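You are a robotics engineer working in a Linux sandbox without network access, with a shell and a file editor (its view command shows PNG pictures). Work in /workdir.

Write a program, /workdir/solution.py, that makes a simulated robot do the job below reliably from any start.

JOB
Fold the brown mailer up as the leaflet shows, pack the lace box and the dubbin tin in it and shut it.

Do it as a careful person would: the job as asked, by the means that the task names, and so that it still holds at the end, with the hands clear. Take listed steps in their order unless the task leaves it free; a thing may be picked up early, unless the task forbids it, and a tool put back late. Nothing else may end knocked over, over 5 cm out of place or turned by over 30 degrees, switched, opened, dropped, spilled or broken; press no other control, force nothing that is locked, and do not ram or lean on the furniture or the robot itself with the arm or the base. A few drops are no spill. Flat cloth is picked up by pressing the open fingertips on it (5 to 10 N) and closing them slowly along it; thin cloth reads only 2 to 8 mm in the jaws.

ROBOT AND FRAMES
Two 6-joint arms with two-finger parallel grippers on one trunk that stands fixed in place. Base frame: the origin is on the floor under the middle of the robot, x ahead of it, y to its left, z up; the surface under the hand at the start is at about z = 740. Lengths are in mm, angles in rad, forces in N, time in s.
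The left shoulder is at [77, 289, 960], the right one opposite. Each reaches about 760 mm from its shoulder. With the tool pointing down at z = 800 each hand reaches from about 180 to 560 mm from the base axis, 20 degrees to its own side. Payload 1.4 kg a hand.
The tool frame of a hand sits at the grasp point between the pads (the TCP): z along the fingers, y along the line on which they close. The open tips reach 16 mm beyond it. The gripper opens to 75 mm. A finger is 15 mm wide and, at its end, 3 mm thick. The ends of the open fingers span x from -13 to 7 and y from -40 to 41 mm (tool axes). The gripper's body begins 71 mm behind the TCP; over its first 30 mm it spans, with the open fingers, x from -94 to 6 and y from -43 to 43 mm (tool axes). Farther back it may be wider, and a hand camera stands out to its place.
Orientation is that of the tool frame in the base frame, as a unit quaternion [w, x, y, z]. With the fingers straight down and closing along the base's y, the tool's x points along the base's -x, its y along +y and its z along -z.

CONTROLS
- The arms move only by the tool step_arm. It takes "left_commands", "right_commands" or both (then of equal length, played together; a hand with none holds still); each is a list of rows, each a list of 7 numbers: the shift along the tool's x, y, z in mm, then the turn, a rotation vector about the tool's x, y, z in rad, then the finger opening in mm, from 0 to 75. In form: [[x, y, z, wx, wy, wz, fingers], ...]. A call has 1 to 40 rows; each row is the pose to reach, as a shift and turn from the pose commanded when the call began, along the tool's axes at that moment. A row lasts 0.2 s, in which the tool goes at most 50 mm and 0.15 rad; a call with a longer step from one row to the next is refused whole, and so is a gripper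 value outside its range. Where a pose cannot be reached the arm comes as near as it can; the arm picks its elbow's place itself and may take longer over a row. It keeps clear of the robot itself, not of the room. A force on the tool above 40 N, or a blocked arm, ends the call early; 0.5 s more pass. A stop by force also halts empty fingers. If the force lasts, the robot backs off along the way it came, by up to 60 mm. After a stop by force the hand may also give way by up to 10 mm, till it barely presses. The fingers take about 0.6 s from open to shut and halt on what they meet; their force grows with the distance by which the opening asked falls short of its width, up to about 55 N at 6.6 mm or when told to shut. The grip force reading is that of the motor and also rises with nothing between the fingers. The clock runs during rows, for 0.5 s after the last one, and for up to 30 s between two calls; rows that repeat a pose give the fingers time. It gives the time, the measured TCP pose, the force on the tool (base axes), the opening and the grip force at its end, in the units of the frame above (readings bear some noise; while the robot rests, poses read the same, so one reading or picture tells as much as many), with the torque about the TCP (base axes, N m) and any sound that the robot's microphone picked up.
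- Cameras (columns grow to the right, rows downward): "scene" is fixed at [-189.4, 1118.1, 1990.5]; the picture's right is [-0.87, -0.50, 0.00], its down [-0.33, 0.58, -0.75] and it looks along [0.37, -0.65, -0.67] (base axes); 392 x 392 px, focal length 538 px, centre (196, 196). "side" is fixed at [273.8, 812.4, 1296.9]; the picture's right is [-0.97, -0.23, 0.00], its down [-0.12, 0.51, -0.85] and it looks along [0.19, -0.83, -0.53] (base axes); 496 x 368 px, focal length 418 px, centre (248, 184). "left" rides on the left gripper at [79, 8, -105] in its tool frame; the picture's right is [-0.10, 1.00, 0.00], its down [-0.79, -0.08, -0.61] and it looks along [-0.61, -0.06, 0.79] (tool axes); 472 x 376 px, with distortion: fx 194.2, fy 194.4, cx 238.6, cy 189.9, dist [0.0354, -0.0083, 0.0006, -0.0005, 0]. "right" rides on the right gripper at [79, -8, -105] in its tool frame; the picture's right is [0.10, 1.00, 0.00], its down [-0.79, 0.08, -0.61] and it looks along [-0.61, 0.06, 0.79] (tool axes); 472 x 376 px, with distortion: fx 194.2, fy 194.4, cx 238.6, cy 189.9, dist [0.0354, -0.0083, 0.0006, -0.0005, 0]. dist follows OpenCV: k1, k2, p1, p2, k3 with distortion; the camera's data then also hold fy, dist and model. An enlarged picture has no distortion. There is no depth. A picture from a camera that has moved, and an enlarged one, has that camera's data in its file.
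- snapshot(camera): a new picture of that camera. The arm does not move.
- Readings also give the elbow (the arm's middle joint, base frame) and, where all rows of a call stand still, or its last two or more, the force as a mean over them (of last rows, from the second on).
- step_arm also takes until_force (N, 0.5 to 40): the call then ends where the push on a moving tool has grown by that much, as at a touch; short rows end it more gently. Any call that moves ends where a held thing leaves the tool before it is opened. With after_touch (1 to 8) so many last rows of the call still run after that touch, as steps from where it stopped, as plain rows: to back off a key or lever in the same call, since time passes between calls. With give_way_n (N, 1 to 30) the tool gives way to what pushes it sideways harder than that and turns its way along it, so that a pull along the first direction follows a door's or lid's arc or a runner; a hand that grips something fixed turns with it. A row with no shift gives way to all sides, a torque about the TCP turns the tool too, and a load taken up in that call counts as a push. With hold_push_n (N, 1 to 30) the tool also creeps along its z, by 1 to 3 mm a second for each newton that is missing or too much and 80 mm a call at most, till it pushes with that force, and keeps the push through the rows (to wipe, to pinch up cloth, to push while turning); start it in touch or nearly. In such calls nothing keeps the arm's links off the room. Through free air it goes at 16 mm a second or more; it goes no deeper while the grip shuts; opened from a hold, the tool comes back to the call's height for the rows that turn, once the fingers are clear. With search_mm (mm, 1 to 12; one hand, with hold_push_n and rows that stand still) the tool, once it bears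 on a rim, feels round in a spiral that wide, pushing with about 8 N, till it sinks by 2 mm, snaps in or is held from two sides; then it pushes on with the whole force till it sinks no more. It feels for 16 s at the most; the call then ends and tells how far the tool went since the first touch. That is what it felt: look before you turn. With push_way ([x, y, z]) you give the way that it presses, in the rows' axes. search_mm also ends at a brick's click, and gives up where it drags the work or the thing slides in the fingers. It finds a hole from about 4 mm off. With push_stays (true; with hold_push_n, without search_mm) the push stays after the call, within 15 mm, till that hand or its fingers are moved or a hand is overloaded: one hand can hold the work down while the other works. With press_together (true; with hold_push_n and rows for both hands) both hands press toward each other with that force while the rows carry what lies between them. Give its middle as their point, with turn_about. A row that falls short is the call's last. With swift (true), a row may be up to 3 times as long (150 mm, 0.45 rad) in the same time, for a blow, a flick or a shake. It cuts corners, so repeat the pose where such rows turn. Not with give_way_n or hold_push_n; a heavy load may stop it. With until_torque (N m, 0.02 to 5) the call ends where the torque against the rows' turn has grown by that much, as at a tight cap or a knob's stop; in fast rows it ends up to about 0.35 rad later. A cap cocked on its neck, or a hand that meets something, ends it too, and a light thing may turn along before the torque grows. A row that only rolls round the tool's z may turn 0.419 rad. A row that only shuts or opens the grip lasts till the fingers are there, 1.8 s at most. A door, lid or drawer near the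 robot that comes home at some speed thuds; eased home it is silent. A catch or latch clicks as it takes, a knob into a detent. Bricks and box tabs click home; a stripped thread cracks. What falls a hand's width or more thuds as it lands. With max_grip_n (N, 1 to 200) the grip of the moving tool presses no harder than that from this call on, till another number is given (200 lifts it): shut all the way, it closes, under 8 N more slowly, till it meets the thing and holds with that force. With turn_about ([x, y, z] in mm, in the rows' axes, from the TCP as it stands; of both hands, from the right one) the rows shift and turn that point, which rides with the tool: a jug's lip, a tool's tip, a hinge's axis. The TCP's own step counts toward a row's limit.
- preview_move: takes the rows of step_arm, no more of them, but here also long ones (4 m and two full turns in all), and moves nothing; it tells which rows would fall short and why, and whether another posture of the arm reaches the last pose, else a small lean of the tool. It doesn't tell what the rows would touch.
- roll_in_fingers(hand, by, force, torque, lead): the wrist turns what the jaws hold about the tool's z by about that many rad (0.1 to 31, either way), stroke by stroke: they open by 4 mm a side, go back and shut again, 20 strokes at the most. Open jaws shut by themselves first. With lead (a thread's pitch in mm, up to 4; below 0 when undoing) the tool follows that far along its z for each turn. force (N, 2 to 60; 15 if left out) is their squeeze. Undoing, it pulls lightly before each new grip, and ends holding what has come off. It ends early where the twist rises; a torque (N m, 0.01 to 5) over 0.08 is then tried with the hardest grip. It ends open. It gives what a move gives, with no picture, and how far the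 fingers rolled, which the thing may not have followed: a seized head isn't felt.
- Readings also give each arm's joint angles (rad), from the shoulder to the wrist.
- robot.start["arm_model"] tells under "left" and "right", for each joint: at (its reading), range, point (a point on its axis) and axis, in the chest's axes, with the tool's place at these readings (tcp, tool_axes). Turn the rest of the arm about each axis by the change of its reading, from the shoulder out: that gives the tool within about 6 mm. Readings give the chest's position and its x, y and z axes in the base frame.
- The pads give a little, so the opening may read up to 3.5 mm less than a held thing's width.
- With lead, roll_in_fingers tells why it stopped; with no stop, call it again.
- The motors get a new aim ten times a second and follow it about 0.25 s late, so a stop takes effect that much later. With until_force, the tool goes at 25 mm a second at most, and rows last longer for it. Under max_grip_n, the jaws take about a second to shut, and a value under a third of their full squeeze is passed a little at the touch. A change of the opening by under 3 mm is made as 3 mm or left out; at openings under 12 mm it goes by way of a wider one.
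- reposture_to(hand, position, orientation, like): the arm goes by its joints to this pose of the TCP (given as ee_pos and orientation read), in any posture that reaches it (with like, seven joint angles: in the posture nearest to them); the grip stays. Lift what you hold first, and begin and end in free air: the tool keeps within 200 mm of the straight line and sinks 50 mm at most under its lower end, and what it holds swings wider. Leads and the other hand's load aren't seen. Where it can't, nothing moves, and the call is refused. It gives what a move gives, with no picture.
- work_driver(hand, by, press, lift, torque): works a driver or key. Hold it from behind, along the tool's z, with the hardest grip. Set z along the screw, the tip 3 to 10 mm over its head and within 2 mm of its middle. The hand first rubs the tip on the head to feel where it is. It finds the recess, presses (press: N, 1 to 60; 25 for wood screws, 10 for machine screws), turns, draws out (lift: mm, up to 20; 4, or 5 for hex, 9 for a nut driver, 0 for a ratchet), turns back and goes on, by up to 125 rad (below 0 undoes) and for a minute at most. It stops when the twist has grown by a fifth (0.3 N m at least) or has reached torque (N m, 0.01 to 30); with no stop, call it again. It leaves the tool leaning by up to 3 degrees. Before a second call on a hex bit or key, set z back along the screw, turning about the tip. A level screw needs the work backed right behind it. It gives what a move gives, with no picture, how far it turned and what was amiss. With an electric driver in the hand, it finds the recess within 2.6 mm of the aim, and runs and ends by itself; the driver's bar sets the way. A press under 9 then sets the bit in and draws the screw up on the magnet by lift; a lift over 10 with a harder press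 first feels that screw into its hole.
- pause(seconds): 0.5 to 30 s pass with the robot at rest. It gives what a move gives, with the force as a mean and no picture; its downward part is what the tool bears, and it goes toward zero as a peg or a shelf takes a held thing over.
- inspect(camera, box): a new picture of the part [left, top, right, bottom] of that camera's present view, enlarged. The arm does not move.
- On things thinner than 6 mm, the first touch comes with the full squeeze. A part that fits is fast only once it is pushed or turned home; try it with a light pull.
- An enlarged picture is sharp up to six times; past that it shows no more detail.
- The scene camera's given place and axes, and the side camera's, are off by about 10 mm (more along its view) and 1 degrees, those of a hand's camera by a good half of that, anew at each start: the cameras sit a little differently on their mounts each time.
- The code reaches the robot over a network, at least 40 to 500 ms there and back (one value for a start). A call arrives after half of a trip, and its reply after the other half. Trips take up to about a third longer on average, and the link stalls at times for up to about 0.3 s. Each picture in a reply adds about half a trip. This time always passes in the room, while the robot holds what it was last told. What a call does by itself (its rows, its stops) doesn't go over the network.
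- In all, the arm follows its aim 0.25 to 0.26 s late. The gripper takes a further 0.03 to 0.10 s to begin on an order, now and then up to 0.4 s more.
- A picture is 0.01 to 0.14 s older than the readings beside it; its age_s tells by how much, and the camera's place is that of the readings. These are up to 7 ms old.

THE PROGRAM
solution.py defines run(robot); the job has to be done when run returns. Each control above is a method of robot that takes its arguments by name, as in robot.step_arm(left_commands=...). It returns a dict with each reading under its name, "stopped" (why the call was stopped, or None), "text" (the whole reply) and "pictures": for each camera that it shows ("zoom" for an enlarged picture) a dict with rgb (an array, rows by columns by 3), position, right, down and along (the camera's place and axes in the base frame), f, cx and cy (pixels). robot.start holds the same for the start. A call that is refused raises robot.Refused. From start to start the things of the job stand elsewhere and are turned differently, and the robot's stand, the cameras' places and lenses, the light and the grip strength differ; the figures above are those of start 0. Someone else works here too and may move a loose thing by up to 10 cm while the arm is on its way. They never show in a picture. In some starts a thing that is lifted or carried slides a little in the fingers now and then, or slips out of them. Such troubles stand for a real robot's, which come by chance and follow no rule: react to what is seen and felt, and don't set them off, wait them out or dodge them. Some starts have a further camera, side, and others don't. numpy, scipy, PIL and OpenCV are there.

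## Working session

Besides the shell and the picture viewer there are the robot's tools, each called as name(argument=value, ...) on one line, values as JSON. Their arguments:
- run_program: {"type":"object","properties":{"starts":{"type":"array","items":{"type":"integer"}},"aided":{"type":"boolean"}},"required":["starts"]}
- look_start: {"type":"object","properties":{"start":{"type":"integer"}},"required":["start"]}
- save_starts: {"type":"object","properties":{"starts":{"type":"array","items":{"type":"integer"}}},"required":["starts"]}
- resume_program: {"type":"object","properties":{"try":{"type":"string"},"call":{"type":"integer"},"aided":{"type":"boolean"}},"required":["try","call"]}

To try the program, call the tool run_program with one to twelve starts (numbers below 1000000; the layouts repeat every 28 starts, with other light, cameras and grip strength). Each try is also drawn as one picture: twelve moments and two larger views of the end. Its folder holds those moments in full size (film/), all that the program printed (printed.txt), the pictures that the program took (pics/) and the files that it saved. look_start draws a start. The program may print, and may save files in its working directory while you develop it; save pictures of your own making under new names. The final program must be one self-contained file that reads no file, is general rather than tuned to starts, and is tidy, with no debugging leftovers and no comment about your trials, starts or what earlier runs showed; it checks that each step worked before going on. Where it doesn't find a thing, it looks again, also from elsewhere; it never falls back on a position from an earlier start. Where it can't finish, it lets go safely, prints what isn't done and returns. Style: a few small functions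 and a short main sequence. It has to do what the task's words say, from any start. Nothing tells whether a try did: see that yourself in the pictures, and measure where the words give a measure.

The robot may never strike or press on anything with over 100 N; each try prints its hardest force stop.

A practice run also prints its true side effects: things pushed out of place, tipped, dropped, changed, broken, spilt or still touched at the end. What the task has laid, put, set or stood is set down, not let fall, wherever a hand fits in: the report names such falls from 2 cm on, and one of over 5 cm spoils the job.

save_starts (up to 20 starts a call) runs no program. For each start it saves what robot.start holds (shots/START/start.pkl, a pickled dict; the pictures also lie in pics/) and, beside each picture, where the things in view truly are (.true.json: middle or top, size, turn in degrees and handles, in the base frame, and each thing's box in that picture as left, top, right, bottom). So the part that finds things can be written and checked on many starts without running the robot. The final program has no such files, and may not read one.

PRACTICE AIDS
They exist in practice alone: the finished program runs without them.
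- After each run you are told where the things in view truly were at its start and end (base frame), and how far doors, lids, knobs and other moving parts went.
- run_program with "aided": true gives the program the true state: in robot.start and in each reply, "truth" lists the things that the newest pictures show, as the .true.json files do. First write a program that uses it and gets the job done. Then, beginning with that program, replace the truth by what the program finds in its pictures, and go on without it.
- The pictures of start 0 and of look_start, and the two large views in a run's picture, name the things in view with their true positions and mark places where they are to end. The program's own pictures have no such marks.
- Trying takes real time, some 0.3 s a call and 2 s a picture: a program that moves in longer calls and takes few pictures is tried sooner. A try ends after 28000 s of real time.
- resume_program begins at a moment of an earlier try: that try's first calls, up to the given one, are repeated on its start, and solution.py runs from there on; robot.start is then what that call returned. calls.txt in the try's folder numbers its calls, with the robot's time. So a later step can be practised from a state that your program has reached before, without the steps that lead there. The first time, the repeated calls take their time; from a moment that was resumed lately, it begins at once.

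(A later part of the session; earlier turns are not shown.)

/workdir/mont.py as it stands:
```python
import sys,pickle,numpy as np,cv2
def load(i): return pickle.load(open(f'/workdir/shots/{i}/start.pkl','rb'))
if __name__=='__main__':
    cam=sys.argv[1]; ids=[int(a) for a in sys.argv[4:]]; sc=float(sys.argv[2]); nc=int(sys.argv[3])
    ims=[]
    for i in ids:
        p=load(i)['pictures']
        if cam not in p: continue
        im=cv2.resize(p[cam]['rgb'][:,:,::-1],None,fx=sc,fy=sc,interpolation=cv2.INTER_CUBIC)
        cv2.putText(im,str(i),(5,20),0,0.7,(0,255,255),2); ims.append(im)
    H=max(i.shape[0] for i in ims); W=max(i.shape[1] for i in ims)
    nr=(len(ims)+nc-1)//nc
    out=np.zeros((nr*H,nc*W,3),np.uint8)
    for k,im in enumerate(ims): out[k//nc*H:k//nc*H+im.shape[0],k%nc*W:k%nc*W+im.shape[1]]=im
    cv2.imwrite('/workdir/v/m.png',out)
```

View /workdir/v/a.png

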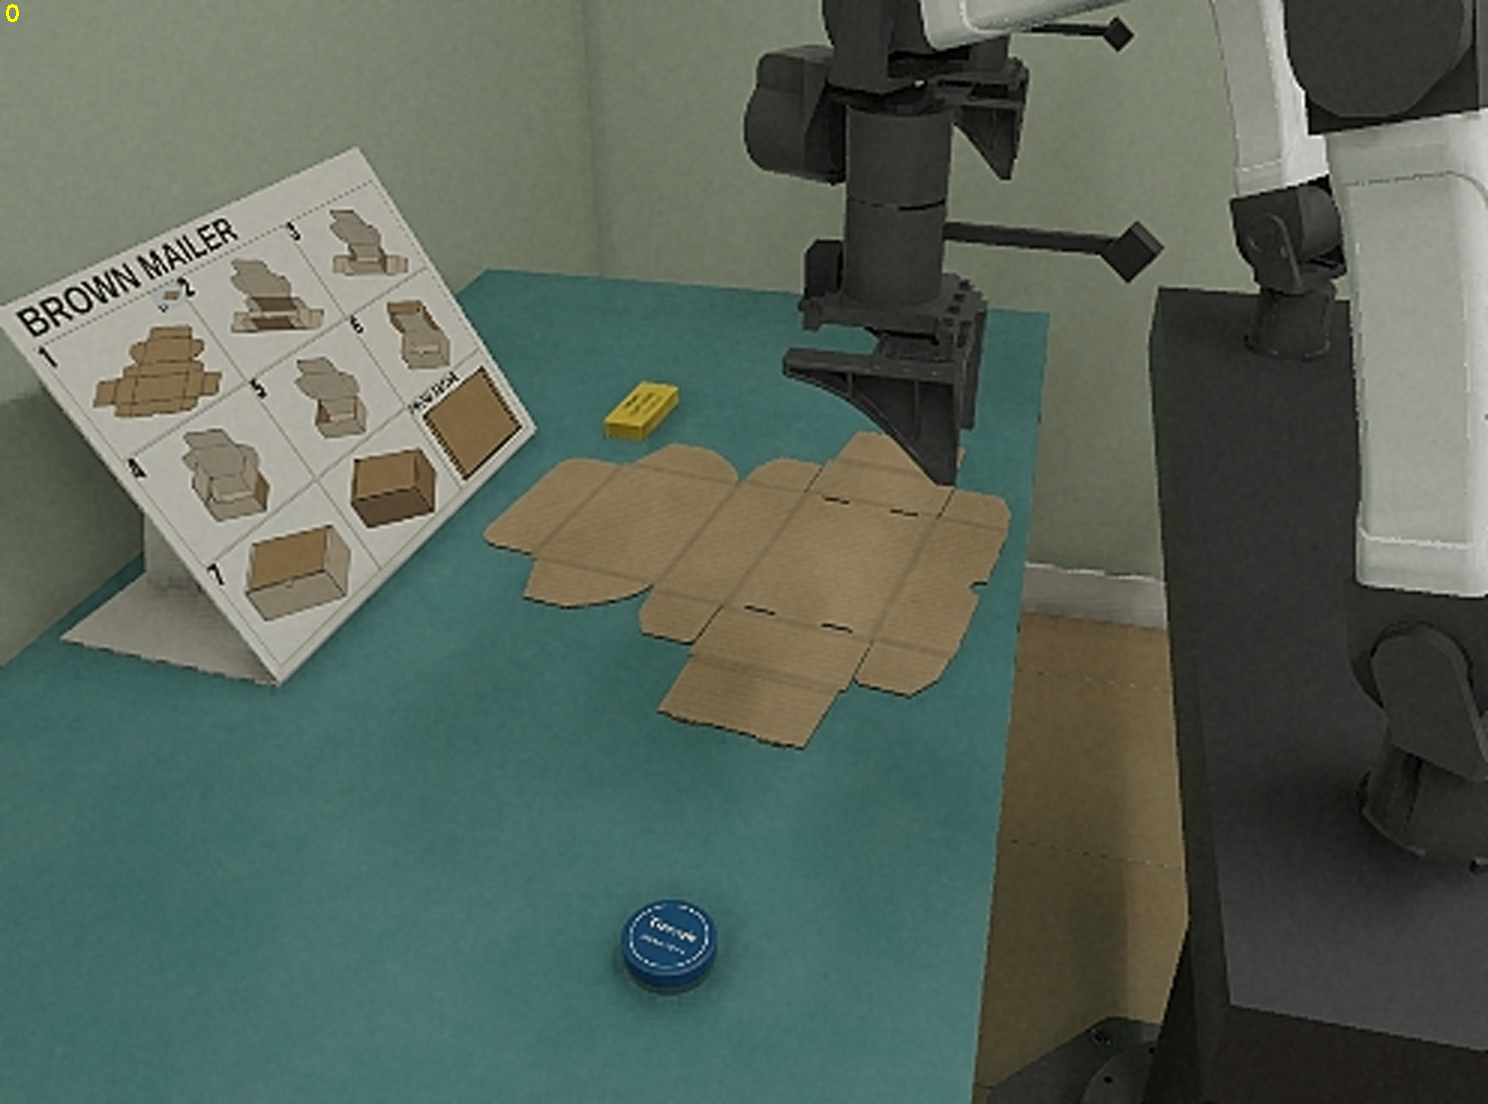

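View /workdir/v/b.png

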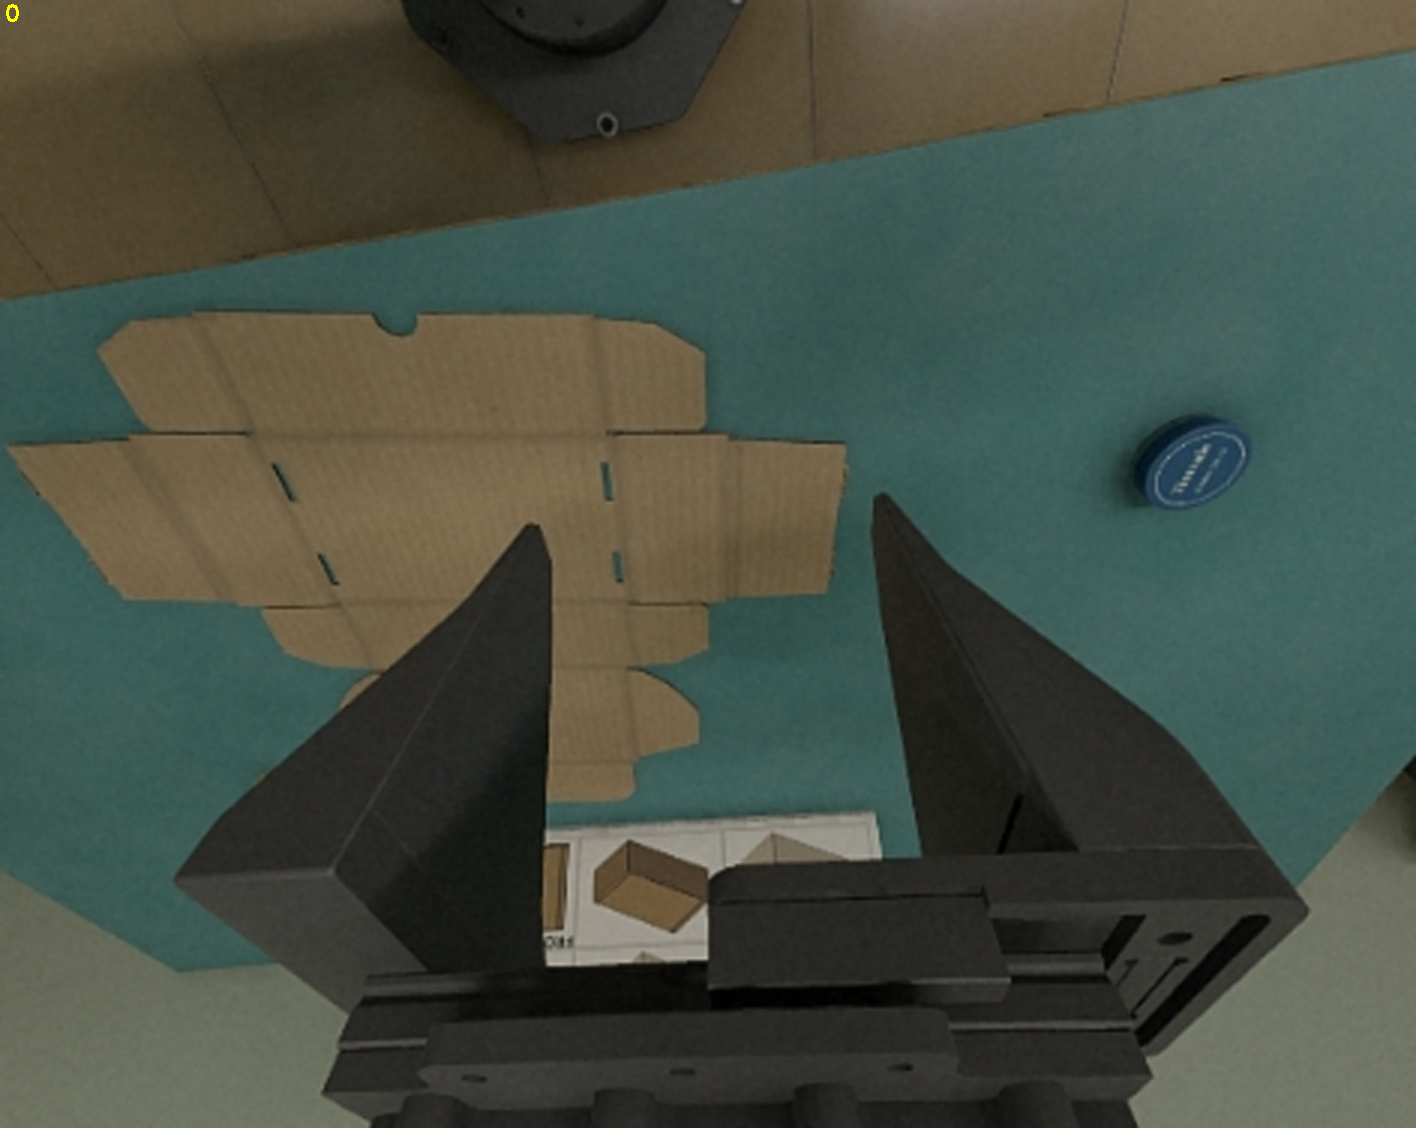

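View /workdir/v/m.png

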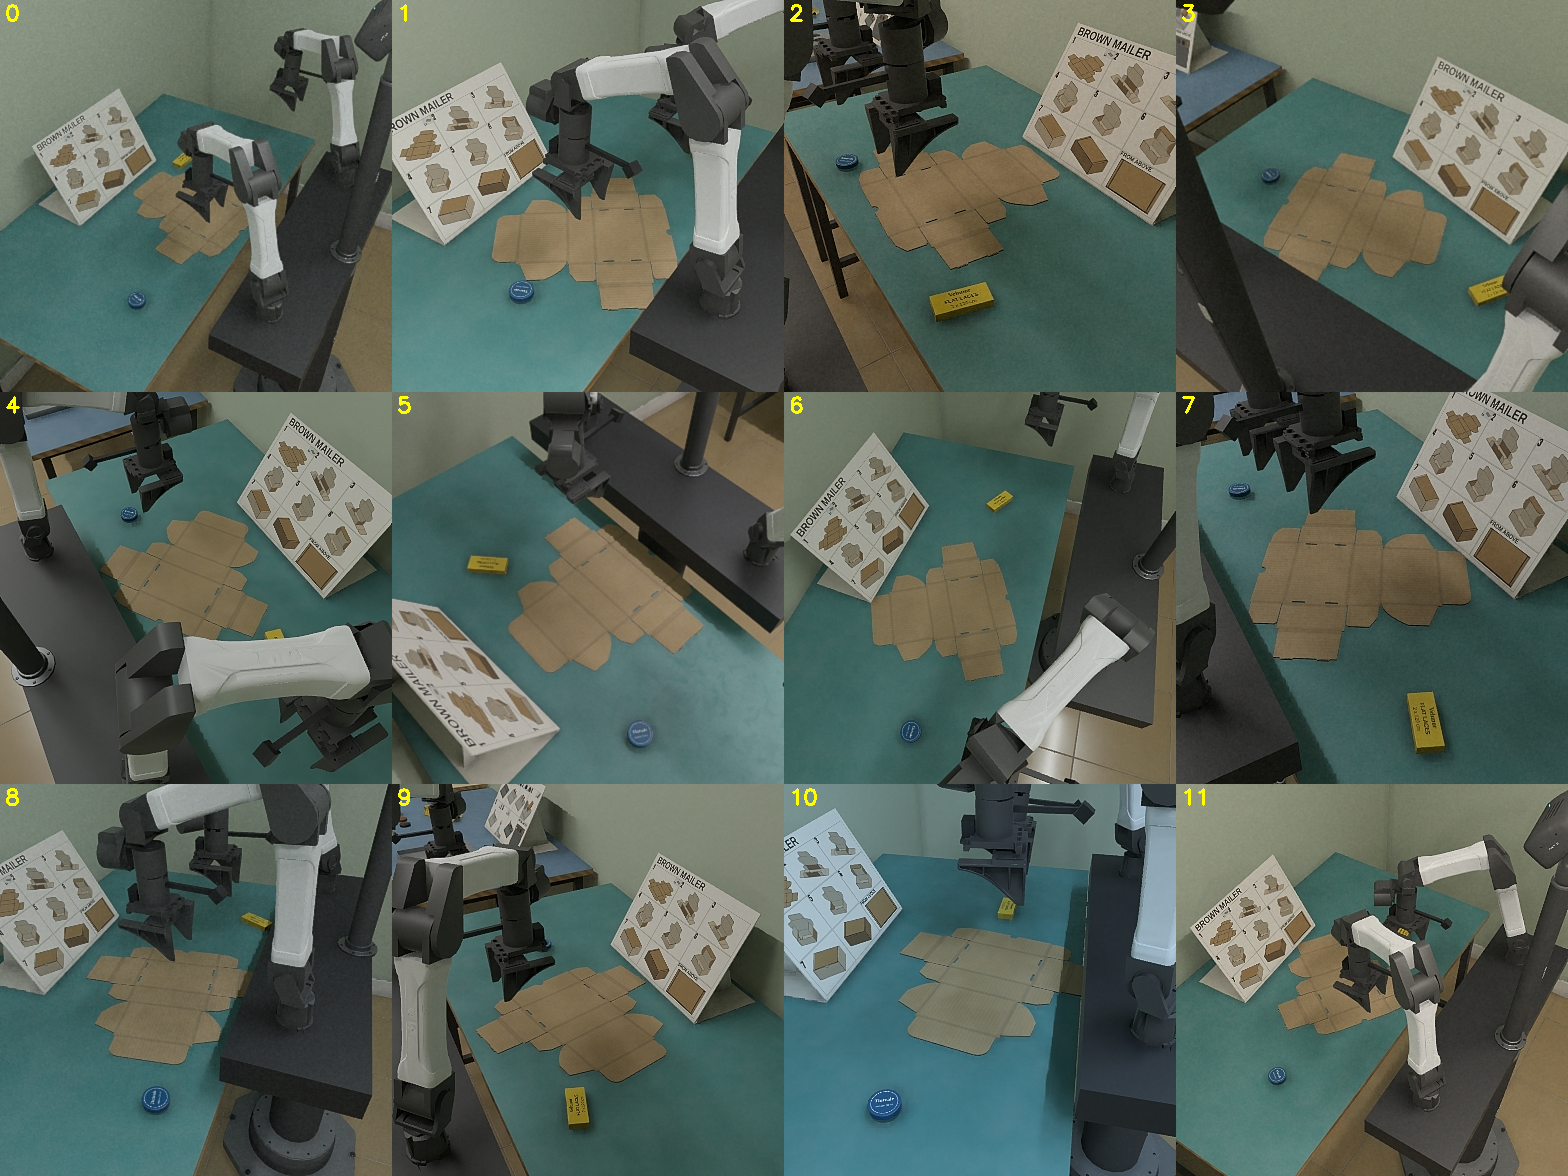

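```bash
cd /workdir; python3 mont.py scene 1 4 12 13 14 15 16 17 18 19 20 21 22 23 24 25 26 27; python3 -c "
import json,glob
from mont import load
import numpy as np
for i in range(28):
    s=load(i)
    print(i,s['left_ee_pos'],s['right_ee_pos'],s['chest position'],[(c,p['rgb'].shape[:2],round(p['f']),np.round(p['position']).tolist()) for c,p in s['pictures'].items() if c in('scene','side')], s['pictures']['left']['f'],s['pictures']['left']['rgb'].shape, s['arm_model']['left']['point'][0])
T={}
for i in range(28):
    for f in glob.glob(f'shots/{i}/pics/*.true.json'):
        for t in json.load(open(f))['things']: T[t['name']]=t
print(list(T))
"
cat > solution.py <<'E'
import numpy as np
def run(robot):
    r=robot.inspect(camera='scene',box=[235,15,392,230])
    print(r['text'])
    r=robot.inspect(camera='scene',box=[260,40,340,120])
    r=robot.inspect(camera='scene',box=[312,50,392,130])
    r=robot.inspect(camera='scene',box=[245,70,325,150])
    r=robot.inspect(camera='scene',box=[312,100,392,180])
    r=robot.inspect(camera='scene',box=[270,130,370,230])
    print({k:(v if k!='rgb' else v.shape) for k,v in r['pictures']['zoom'].items()})
    print(r.keys())
    print(dir(robot))
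    print(robot.start.get('truth'))
E
```

```text
0 [313.5, 115.7, 952.2] [323.6, -532.7, 952.5] [-0.1, -0.1, 960.0] [('scene', (392, 392), 538, [-189.0, 1118.0, 1990.0]), ('side', (368, 496), 418, [274.0, 812.0, 1297.0])] 194.2 (376, 472, 3) [60.0, 300.0, -40.9]
1 [342.3, 279.8, 953.0] [270.3, -45.9, 952.6] [-0.0, 0.1, 959.9] [('scene', (392, 392), 538, [-119.0, 955.0, 1567.0]), ('side', (368, 496), 506, [40.0, -752.0, 1190.0])] 194.2 (376, 472, 3) [60.0, 300.0, -40.9]
2 [331.9, 216.2, 952.7] [325.4, -73.7, 953.2] [-0.2, 0.1, 960.2] [('scene', (392, 392), 458, [133.0, -676.0, 1323.0]), ('side', (368, 496), 506, [295.0, 834.0, 1172.0])] 194.2 (376, 472, 3) [60.0, 300.0, -40.9]
3 [203.8, 621.9, 953.1] [311.0, -359.8, 950.1] [0.1, 0.2, 959.9] [('scene', (392, 392), 449, [-170.0, -284.0, 1576.0]), ('side', (368, 496), 506, [132.0, 1368.0, 1282.0])] 194.2 (376, 472, 3) [60.0, 300.0, -40.9]
4 [318.3, 233.0, 977.3] [297.4, -403.9, 1000.6] [-0.2, 0.0, 960.1] [('scene', (392, 392), 406, [87.0, -459.0, 1652.0]), ('side', (368, 496), 445, [182.0, 859.0, 1252.0])] 194.2 (376, 472, 3) [60.0, 300.0, -40.9]
5 [262.1, 585.8, 951.5] [271.8, -24.8, 976.3] [0.1, 0.2, 959.9] [('scene', (392, 392), 442, [756.0, 512.0, 1654.0]), ('side', (368, 496), 506, [280.0, -699.0, 1120.0])] 194.2 (376, 472, 3) [60.0, 300.0, -40.9]
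6 [214.3, 617.5, 951.9] [309.4, -368.4, 950.9] [-0.0, 0.1, 960.0] [('scene', (392, 392), 357, [274.0, 674.0, 1716.0]), ('side', (368, 496), 506, [-247.0, -513.0, 1191.0])] 194.2 (376, 472, 3) [60.0, 300.0, -40.9]
7 [311.2, 121.6, 952.8] [300.2, -146.4, 1011.8] [0.1, -0.1, 959.9] [('scene', (392, 392), 524, [69.0, -779.0, 1405.0]), ('side', (368, 496), 506, [16.0, 802.0, 1053.0])] 194.2 (376, 472, 3) [60.0, 300.0, -40.9]
8 [298.9, 258.5, 952.6] [270.5, -39.9, 953.2] [-0.1, 0.0, 960.0] [('scene', (392, 392), 404, [40.0, 888.0, 1371.0]), ('side', (368, 496), 433, [92.0, -778.0, 1087.0])] 194.2 (376, 472, 3) [60.0, 300.0, -40.9]
9 [284.0, 569.7, 953.3] [265.1, -71.2, 978.9] [0.1, -0.1, 959.9] [('scene', (392, 392), 538, [58.0, -912.0, 1564.0]), ('side', (368, 496), 506, [-386.0, 1068.0, 1308.0])] 194.2 (376, 472, 3) [60.0, 300.0, -40.9]
10 [290.0, 165.1, 1013.4] [315.7, -107.2, 954.0] [0.0, -0.0, 959.8] [('scene', (392, 392), 449, [210.0, 830.0, 1325.0]), ('side', (368, 496), 437, [730.0, -694.0, 1104.0])] 194.2 (376, 472, 3) [60.0, 300.0, -40.9]
11 [296.3, 154.7, 972.1] [320.9, -93.9, 952.1] [0.0, 0.1, 960.2] [('scene', (392, 392), 538, [-181.0, 974.0, 2099.0]), ('side', (368, 496), 506, [-632.0, 1097.0, 1498.0])] 194.2 (376, 472, 3) [60.0, 300.0, -40.9]
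12 [346.6, 270.8, 952.8] [274.4, -15.6, 952.9] [-0.1, -0.0, 960.0] [('scene', (392, 392), 320, [329.0, 835.0, 1428.0]), ('side', (368, 496), 468, [253.0, -733.0, 1148.0])] 194.2 (376, 472, 3) [60.0, 300.0, -40.9]
13 [210.8, 512.3, 990.8] [269.8, -49.1, 952.0] [0.0, 0.0, 960.1] [('scene', (392, 392), 406, [386.0, 823.0, 1469.0]), ('side', (368, 496), 506, [51.0, 1643.0, 1407.0])] 194.2 (376, 472, 3) [60.0, 300.0, -40.9]
14 [358.3, 235.1, 952.0] [269.8, -49.3, 951.7] [-0.2, -0.0, 960.0] [('scene', (392, 392), 538, [-115.0, 1043.0, 2123.0]), ('side', (368, 496), 469, [243.0, -750.0, 1146.0])] 194.2 (376, 472, 3) [60.0, 300.0, -40.9]
15 [296.9, 152.7, 988.2] [279.5, -438.9, 973.3] [-0.1, -0.1, 960.0] [('scene', (392, 392), 441, [291.0, -497.0, 1675.0]), ('side', (368, 496), 500, [114.0, 817.0, 1086.0])] 194.2 (376, 472, 3) [60.0, 300.0, -40.9]
16 [277.3, 440.2, 951.1] [351.9, -178.0, 952.0] [0.0, 0.1, 960.0] [('scene', (392, 392), 362, [699.0, 555.0, 1558.0]), ('side', (368, 496), 500, [196.0, 928.0, 1101.0])] 194.2 (376, 472, 3) [60.0, 300.0, -40.9]
17 [262.6, 457.2, 974.1] [355.3, -171.4, 953.2] [-0.1, -0.1, 960.0] [('scene', (392, 392), 451, [632.0, 734.0, 1464.0]), ('side', (368, 496), 506, [-179.0, -970.0, 1259.0])] 194.2 (376, 472, 3) [60.0, 300.0, -40.9]
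18 [314.7, 240.6, 1023.9] [269.7, -47.6, 951.7] [0.1, -0.2, 960.1] [('scene', (392, 392), 388, [215.0, 619.0, 1567.0]), ('side', (368, 496), 464, [664.0, -643.0, 1206.0])] 194.2 (376, 472, 3) [60.0, 300.0, -40.9]
19 [251.9, 595.4, 952.6] [272.0, -36.5, 952.0] [0.0, -0.1, 959.9] [('scene', (392, 392), 366, [714.0, 834.0, 1465.0]), ('side', (368, 496), 479, [287.0, -690.0, 1058.0])] 194.2 (376, 472, 3) [60.0, 300.0, -40.9]
20 [362.4, 159.5, 952.1] [306.9, -132.2, 999.0] [-0.0, -0.1, 960.2] [('scene', (392, 392), 372, [335.0, -826.0, 1357.0]), ('side', (368, 496), 506, [-47.0, 1125.0, 1285.0])] 194.2 (376, 472, 3) [60.0, 300.0, -40.9]
21 [291.9, 266.7, 952.9] [272.9, 9.6, 953.2] [-0.1, 0.1, 959.9] [('scene', (392, 392), 360, [286.0, 956.0, 1380.0]), ('side', (368, 496), 502, [135.0, -746.0, 1048.0])] 194.2 (376, 472, 3) [60.0, 300.0, -40.9]
22 [277.8, 186.5, 1018.7] [267.5, -59.3, 1005.6] [0.0, 0.1, 960.0] [('scene', (392, 392), 444, [238.0, 760.0, 1498.0]), ('side', (368, 496), 506, [678.0, -717.0, 1074.0])] 194.2 (376, 472, 3) [60.0, 300.0, -40.9]
23 [258.7, 595.2, 953.0] [296.5, -403.3, 950.4] [0.0, 0.1, 959.9] [('scene', (392, 392), 377, [306.0, 637.0, 1715.0]), ('side', (368, 496), 506, [-18.0, 1298.0, 1199.0])] 194.2 (376, 472, 3) [60.0, 300.0, -40.9]
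24 [318.3, 234.1, 991.3] [286.9, -427.9, 953.1] [0.0, -0.1, 959.9] [('scene', (392, 392), 437, [295.0, -654.0, 1554.0]), ('side', (368, 496), 475, [248.0, 881.0, 1094.0])] 194.2 (376, 472, 3) [60.0, 300.0, -40.9]
25 [316.2, 238.3, 985.6] [273.1, 0.4, 952.4] [-0.1, -0.1, 960.0] [('scene', (392, 392), 473, [176.0, 820.0, 1480.0]), ('side', (368, 496), 479, [69.0, -643.0, 1174.0])] 194.2 (376, 472, 3) [60.0, 300.0, -40.9]
26 [179.1, 531.6, 1021.2] [272.1, -17.5, 975.3] [0.1, -0.2, 960.0] [('scene', (392, 392), 538, [-140.0, 1997.0, 1943.0]), ('side', (368, 496), 506, [-22.0, 1335.0, 1176.0])] 194.2 (376, 472, 3) [60.0, 300.0, -40.9]
27 [276.9, 281.1, 1027.1] [273.1, 18.0, 952.1] [0.2, 0.0, 960.0] [('scene', (392, 392), 384, [-47.0, 824.0, 1338.0]), ('side', (368, 496), 460, [188.0, -739.0, 1040.0])] 194.2 (376, 472, 3) [60.0, 300.0, -40.9]
['brown mailer', 'lace box', 'brown mailer inside', 'dubbin tin', 'brown mailer left front ear', 'brown mailer left wall top', 'brown mailer left outer wall', 'brown mailer left inner wall', 'brown mailer front wall', 'brown mailer left back ear', 'brown mailer back wall', 'brown mailer right front ear', 'brown mailer right inner wall', 'brown mailer left lid wing', 'brown mailer right outer wall', 'brown mailer right wall top', 'brown mailer lid', 'brown mailer right back ear', 'brown mailer tuck flap', 'brown mailer right lid wing']
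```

View /workdir/v/m.png

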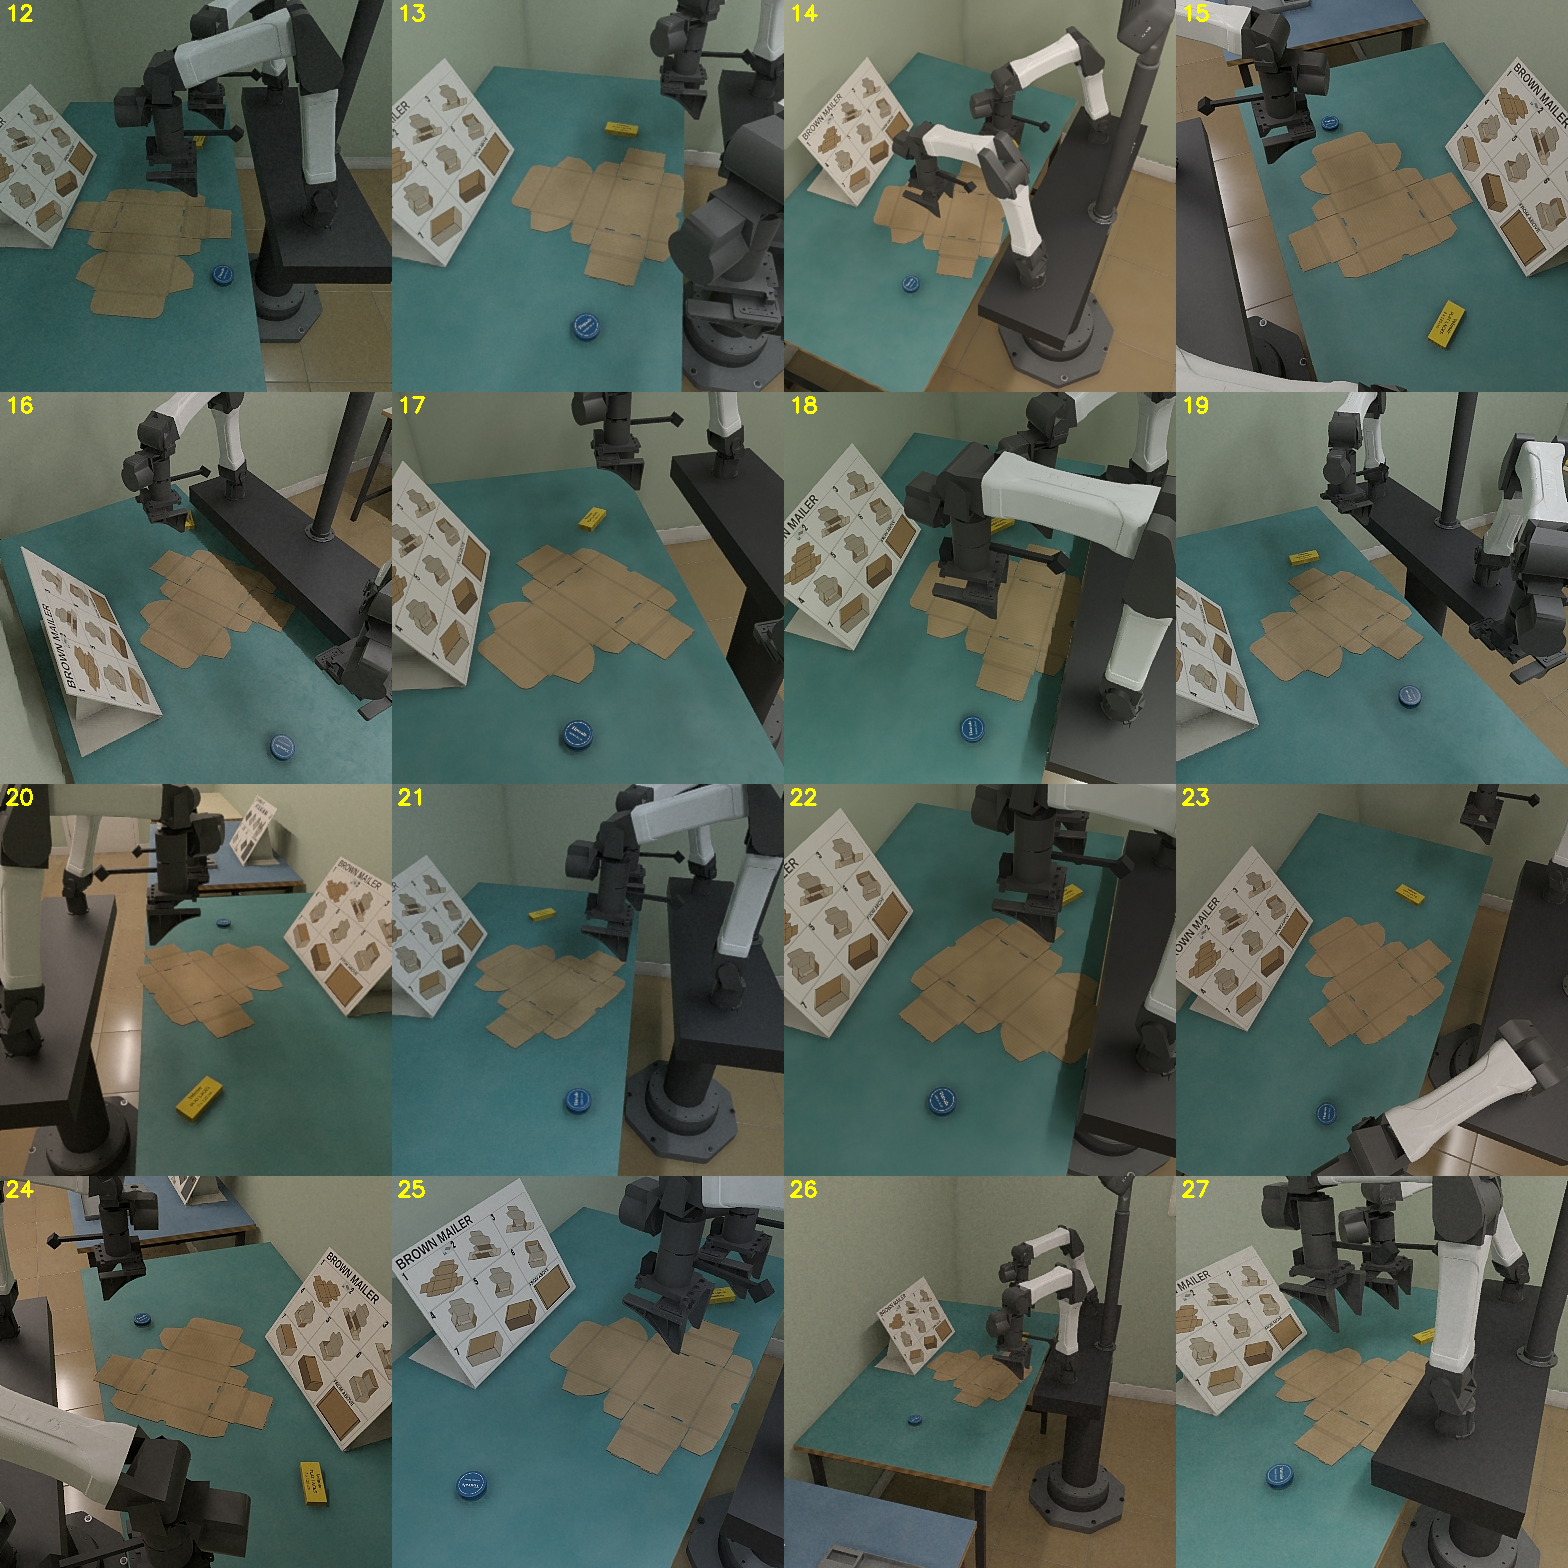

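run_program(starts=[2], aided=true)

```text
start 2: the program ran to its end; ended at 2 s after 6 calls; force stops 0; side effects: none; picture: runs/003_start2/film.png
truly, at the start (base frame, mm): brown mailer middle [452.0, 69.0, 741.0], turned -95.0 degrees; lace box middle [356.0, -232.0, 748.0], turned -14.0 degrees; brown mailer inside top [456.0, 69.0, 743.0], turned -95.0 degrees; dubbin tin middle [345.0, 272.0, 749.0], turned -42.0 degrees; brown mailer right front ear middle [353.0, -44.0, 741.0], turned to -0.0 degrees (shut 90.0, open 0.0); brown mailer left front ear middle [374.0, 198.0, 741.0], turned to -0.0 degrees (shut 90.0, open 0.0); brown mailer right wall top middle [438.0, -95.0, 741.0], turned to 0.0 degrees (shut 90.0, open 0.0); brown mailer right outer wall middle [441.0, -60.0, 741.0], turned to -0.0 degrees (shut 90.0, open 0.0); brown mailer right inner wall middle [435.0, -129.0, 741.0], turned to 0.0 degrees (shut 90.0, open 0.0); brown mailer left outer wall middle [464.0, 199.0, 741.0], turned to -0.0 degrees (shut 90.0, open 0.0); brown mailer left wall top middle [467.0, 233.0, 741.0], turned to 0.0 degrees (shut 90.0, open 0.0); brown mailer front wall middle [363.0, 77.0, 741.0], turned to 0.0 degrees (shut 90.0, open 0.0); brown mailer left inner wall middle [469.0, 268.0, 741.0], turned to 0.0 degrees (shut 90.0, open 0.0); brown mailer right back ear middle [531.0, -59.0, 741.0], turned to 0.0 degrees (shut 90.0, open 0.0); brown mailer left back ear middle [552.0, 182.0, 741.0], turned to 0.0 degrees (shut 90.0, open 0.0); brown mailer back wall middle [543.0, 61.0, 741.0], turned to -0.0 degrees (shut 90.0, open 0.0)
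truly, at the end (base frame, mm): brown mailer middle [452.0, 69.0, 741.0], turned -95.0 degrees; lace box middle [356.0, -232.0, 748.0], turned -14.0 degrees; brown mailer inside top [456.0, 69.0, 743.0], turned -95.0 degrees; dubbin tin middle [345.0, 272.0, 749.0], turned -42.0 degrees; brown mailer right front ear middle [353.0, -44.0, 741.0], turned to -0.0 degrees (shut 90.0, open 0.0); brown mailer left front ear middle [374.0, 198.0, 741.0], turned to -0.0 degrees (shut 90.0, open 0.0); brown mailer right wall top middle [438.0, -95.0, 741.0], turned to 0.0 degrees (shut 90.0, open 0.0); brown mailer right outer wall middle [441.0, -60.0, 741.0], turned to -0.0 degrees (shut 90.0, open 0.0); brown mailer right inner wall middle [435.0, -129.0, 741.0], turned to 0.0 degrees (shut 90.0, open 0.0); brown mailer left outer wall middle [464.0, 199.0, 741.0], turned to -0.0 degrees (shut 90.0, open 0.0); brown mailer left wall top middle [467.0, 233.0, 741.0], turned to 0.0 degrees (shut 90.0, open 0.0); brown mailer front wall middle [363.0, 77.0, 741.0], turned to 0.0 degrees (shut 90.0, open 0.0); brown mailer left inner wall middle [469.0, 268.0, 741.0], turned to 0.0 degrees (shut 90.0, open 0.0); brown mailer right back ear middle [531.0, -59.0, 741.0], turned to 0.0 degrees (shut 90.0, open 0.0); brown mailer left back ear middle [552.0, 182.0, 741.0], turned to 0.0 degrees (shut 90.0, open 0.0); brown mailer back wall middle [543.0, 61.0, 741.0], turned to -0.0 degrees (shut 90.0, open 0.0)
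truly, parts that move: brown mailer right front ear turns from 90 (shut) to 0 (open) degrees: -0 at the start, -0 to -0 on the way, -0 at the end; brown mailer left front ear turns from 90 (shut) to 0 (open) degrees: -0 at the start, -0 to -0 on the way, -0 at the end; brown mailer right wall top turns from 90 (shut) to 0 (open) degrees: 0 at the start, 0 to 0 on the way, 0 at the end; brown mailer right outer wall turns from 90 (shut) to 0 (open) degrees: -0 at the start, -0 to -0 on the way, -0 at the end; brown mailer right inner wall turns from 90 (shut) to 0 (open) degrees: 0 at the start, 0 to 0 on the way, 0 at the end; brown mailer left outer wall turns from 90 (shut) to 0 (open) degrees: -0 at the start, -0 to -0 on the way, -0 at the end; brown mailer left wall top turns from 90 (shut) to 0 (open) degrees: 0 at the start, 0 to 0 on the way, 0 at the end; brown mailer front wall turns from 90 (shut) to 0 (open) degrees: 0 at the start, 0 to 0 on the way, 0 at the end
[740.0, 758.0]}, {'name': 'brown mailer right front ear', 'centre': [353.0, -44.0, 741.0], 'handles': [[355.0, -65.0, 741.0]], 'moves': 'turns', 'axis': [-1.0, 0.09, 0.0], 'pivot': [353.0, -18.0, 741.0], 'now': -0.0, 'shut_open': [90.0, 0.0]}, {'name': 'brown mailer left front ear', 'centre': [374.0, 198.0, 741.0], 'handles': [[380.0, 218.0, 741.0]], 'moves': 'turns', 'axis': [1.0, -0.09, 0.0], 'pivot': [370.0, 172.0, 741.0], 'now': -0.0, 'shut_open': [90.0, 0.0]}, {'name': 'brown mailer right wall top', 'centre': [438.0, -95.0, 741.0], 'moves': 'turns', 'axis': [-1.0, 0.09, 0.0], 'pivot': [439.0, -91.0, 741.0], 'now': 0.0, 'shut_open': [90.0, 0.0]}, {'name': 'brown mailer right outer wall', 'centre': [441.0, -60.0, 741.0], 'moves': 'turns', 'axis': [-1.0, 0.09, 0.0], 'pivot': [444.0, -29.0, 741.0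], 'now': -0.0, 'shut_open': [90.0, 0.0]}, {'name': 'brown mailer right inner wall', 'centre': [435.0, -129.0, 741.0], 'handles': [[433.0, -152.0, 741.0]], 'moves': 'turns', 'axis': [-1.0, 0.09, 0.0], 'pivot': [438.0, -98.0, 741.0], 'now': 0.0, 'shut_open': [90.0, 0.0]}, {'name': 'brown mailer left outer wall', 'centre': [464.0, 199.0, 741.0], 'moves': 'turns', 'axis': [1.0, -0.09, 0.0], 'pivot': [461.0, 167.0, 741.0], 'now': -0.0, 'shut_open': [90.0, 0.0]}, {'name': 'brown mailer left wall top', 'centre': [467.0, 233.0, 741.0], 'moves': 'turns', 'axis': [1.0, -0.09, 0.0], 'pivot': [466.0, 230.0, 741.0], 'now': 0.0, 'shut_open': [90.0, 0.0]}, {'name': 'brown mailer front wall', 'centre': [363.0, 77.0, 741.0], 'moves': 'turns', 'axis': [0.09, 1.0, 0.0], 'pivot': [394.0, 74.0, 741.0], 'now': 0.0, 'shut_open': [90.0, 0.0]}, {'name': 'brown mailer left inner wall', 'centre': [469.0, 268.0, 741.0], 'handles': [[471.0, 291.0, 741.0]], 'moves': 'turns', 'axis': [1.0, -0.09, 0.0], 'pivot': [467.0, 237.0, 741.0], 'now': 0.0, 'shut_open': [90.0, 0.0]}, {'name': 'brown mailer right back ear', 'centre': [531.0, -59.0, 741.0], 'handles': [[525.0, -79.0, 741.0]], 'moves': 'turns', 'axis': [-1.0, 0.09, 0.0], 'pivot': [535.0, -33.0, 741.0], 'now': 0.0, 'shut_open': [90.0, 0.0]}, {'name': 'brown mailer left back ear', 'centre': [552.0, 182.0, 741.0], 'handles': [[549.0, 203.0, 741.0]], 'moves': 'turns', 'axis': [1.0, -0.09, 0.0], 'pivot': [551.0, 156.0, 741.0], 'now': 0.0, 'shut_open': [90.0, 0.0]}, {'name': 'brown mailer back wall', 'centre': [543.0, 61.0, 741.0], 'moves': 'turns', 'axis': [-0.09, -1.0, 0.0], 'pivot': [511.0, 64.0, 741.0], 'now': -0.0, 'shut_open': [90.0, 0.0]}]
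```

```bash
cd /workdir; ls -R runs/003_start2; head -c 2500 runs/003_start2/printed.txt; cat runs/003_start2/calls.txt; python3 -c "
import cv2,glob,numpy as np
fs=sorted(glob.glob('runs/003_start2/pics/*zoom*.png'));print(fs)
ims=[cv2.imread(f) for f in fs];print([i.shape for i in ims])
ims=[cv2.resize(i,(600,600),interpolation=cv2.INTER_CUBIC) for i in ims]
cv2.imwrite('v/a.png',np.vstack([np.hstack(ims[:3]),np.hstack(ims[3:6])]))
"
```

```text
runs/003_start2:
calls.txt
film
film.png
pics
printed.txt
solution.py

runs/003_start2/film:
00_0s.png
01_0s.png
02_0s.png
03_0s.png
04_0s.png
05_0s.png
06_2s.png
07_2s.png
08_2s.png
09_2s.png
10_2s.png
11_2s.png

runs/003_start2/pics:
000_left.json
000_left.png
000_right.json
000_right.png
000_scene.json
000_scene.png
000_side.json
000_side.png
001_zoom.json
001_zoom.png
002_zoom.json
002_zoom.png
003_zoom.json
003_zoom.png
004_zoom.json
004_zoom.png
005_zoom.json
005_zoom.png
006_zoom.json
006_zoom.png
1.82 times; it has an f, cx and cy of its own
{'position': array([ 132.6, -676. , 1323.2]), 'right': array([ 0.8464, -0.5326,  0.    ]), 'down': array([-0.3087, -0.4905, -0.8149]), 'along': array([ 0.434 ,  0.6898, -0.5795]), 'f': 1795.4, 'cx': -290.1, 'cy': 258.7, 'age_s': 0.133, 'rgb': (392, 392, 3)}
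dict_keys(['stopped', 'text', '3.92 times; it has an f, cx and cy of its own', 'truth', 'pictures'])
['Refused', '__class__', '__copy__', '__deepcopy__', '__delattr__', '__dict__', '__dir__', '__doc__', '__eq__', '__firstlineno__', '__format__', '__ge__', '__getattr__', '__getattribute__', '__getstate__', '__gt__', '__hash__', '__init__', '__init_subclass__', '__le__', '__lt__', '__module__', '__ne__', '__new__', '__reduce__', '__reduce_ex__', '__repr__', '__setattr__', '__sizeof__', '__static_attributes__', '__str__', '__subclasshook__', '__weakref__', '_answer', '_n', 'start']
[{'name': 'brown mailer', 'centre': [452.0, 69.0, 741.0], 'size': [196.0, 118.0, 3.0], 'yaw': -95.0, 'tilt': 0, 'foot_top_z': [740.0, 743.0]}, {'name': 'lace box', 'centre': [356.0, -232.0, 748.0], 'size': [95.0, 40.0, 17.0], 'yaw': -14.0, 'tilt': 0, 'foot_top_z': [740.0, 757.0]}, {'name': 'brown mailer inside', 'top': [456.0, 69.0, 743.0], 'size': [152.0, 91.0], 'yaw': -95.0}, {'name': 'dubbin tin', 'centre': [345.0, 272.0, 749.0], 'size': [52.0, 52.0, 18.0], 'yaw': -42.0, 'tilt': 0, 'foot_top_z': [740.0, 758.0]}, {'name': 'brown mailer right front ear', 'centre': [353.0, -44.0, 741.0], 'handles': [[355.0, -65.0, 741.0]], 'moves': 'turns', 'axis': [-1.0, 0.09, 0.0], 'pivot': [353.0, -18.0, 741.0], 'now': -0.0, 'shut_open': [90.0, 0.0]}, {'name': 'brown mailer left front ear', 'centre': [374.0, 198.0, 741.0], 'handles': [[380.0, 218.0, 741.0]], 'moves': 'turns', 'axis': [1.0, -0.09, 0.0], 'pivot': [370.0, 172.0, 741.0], 'now': -0.0, 'shut_open': [90.0, 0.0]}, {'name': 'brown mailer right wall top', 'centre': [438.0, -95.0, 741.0], 'moves': 'turns', 'axis': [-1.0, 0.09, 0.0], 'pivot': [439.0, -91.0, 741.0], 'now': 0.0, 'shut_open': [90.0, 0.0]}, {'name': 'brown mailer right outer wall', 'centre':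 [441.0, -60.0, 741.0], 'moves': 'turns', 'axis': [-1.0, 0.09, 0.0], 'pivot': [444.0, -29.0, 741.0], 'now': -0.0, 'shut_open': [90.0, 0.0]}, {'name': 'brown mailer right inner wall', 'centre': [435.0, -129.0, 741.0], 'handles': [[433.0, -152.0, 741.0]], 'moves': 'turns', 'axis': [-1.0, 0.09, 0.0], 'pivot': [438.0, -98.0, 741.0], 'now': 0.0, 'shut_open': [90.0, 0.0]}, {'name': 'brown mailer lef1 0.2 s inspect
2 0.5 s inspect
3 0.9 s inspect
4 1.2 s inspect
5 1.6 s inspect
6 2.0 s inspect
['runs/003_start2/pics/001_zoom.png', 'runs/003_start2/pics/002_zoom.png', 'runs/003_start2/pics/003_zoom.png', 'runs/003_start2/pics/004_zoom.png', 'runs/003_start2/pics/005_zoom.png', 'runs/003_start2/pics/006_zoom.png']
[(392, 392, 3), (392, 392, 3), (392, 392, 3), (392, 392, 3), (392, 392, 3), (392, 392, 3)]
```

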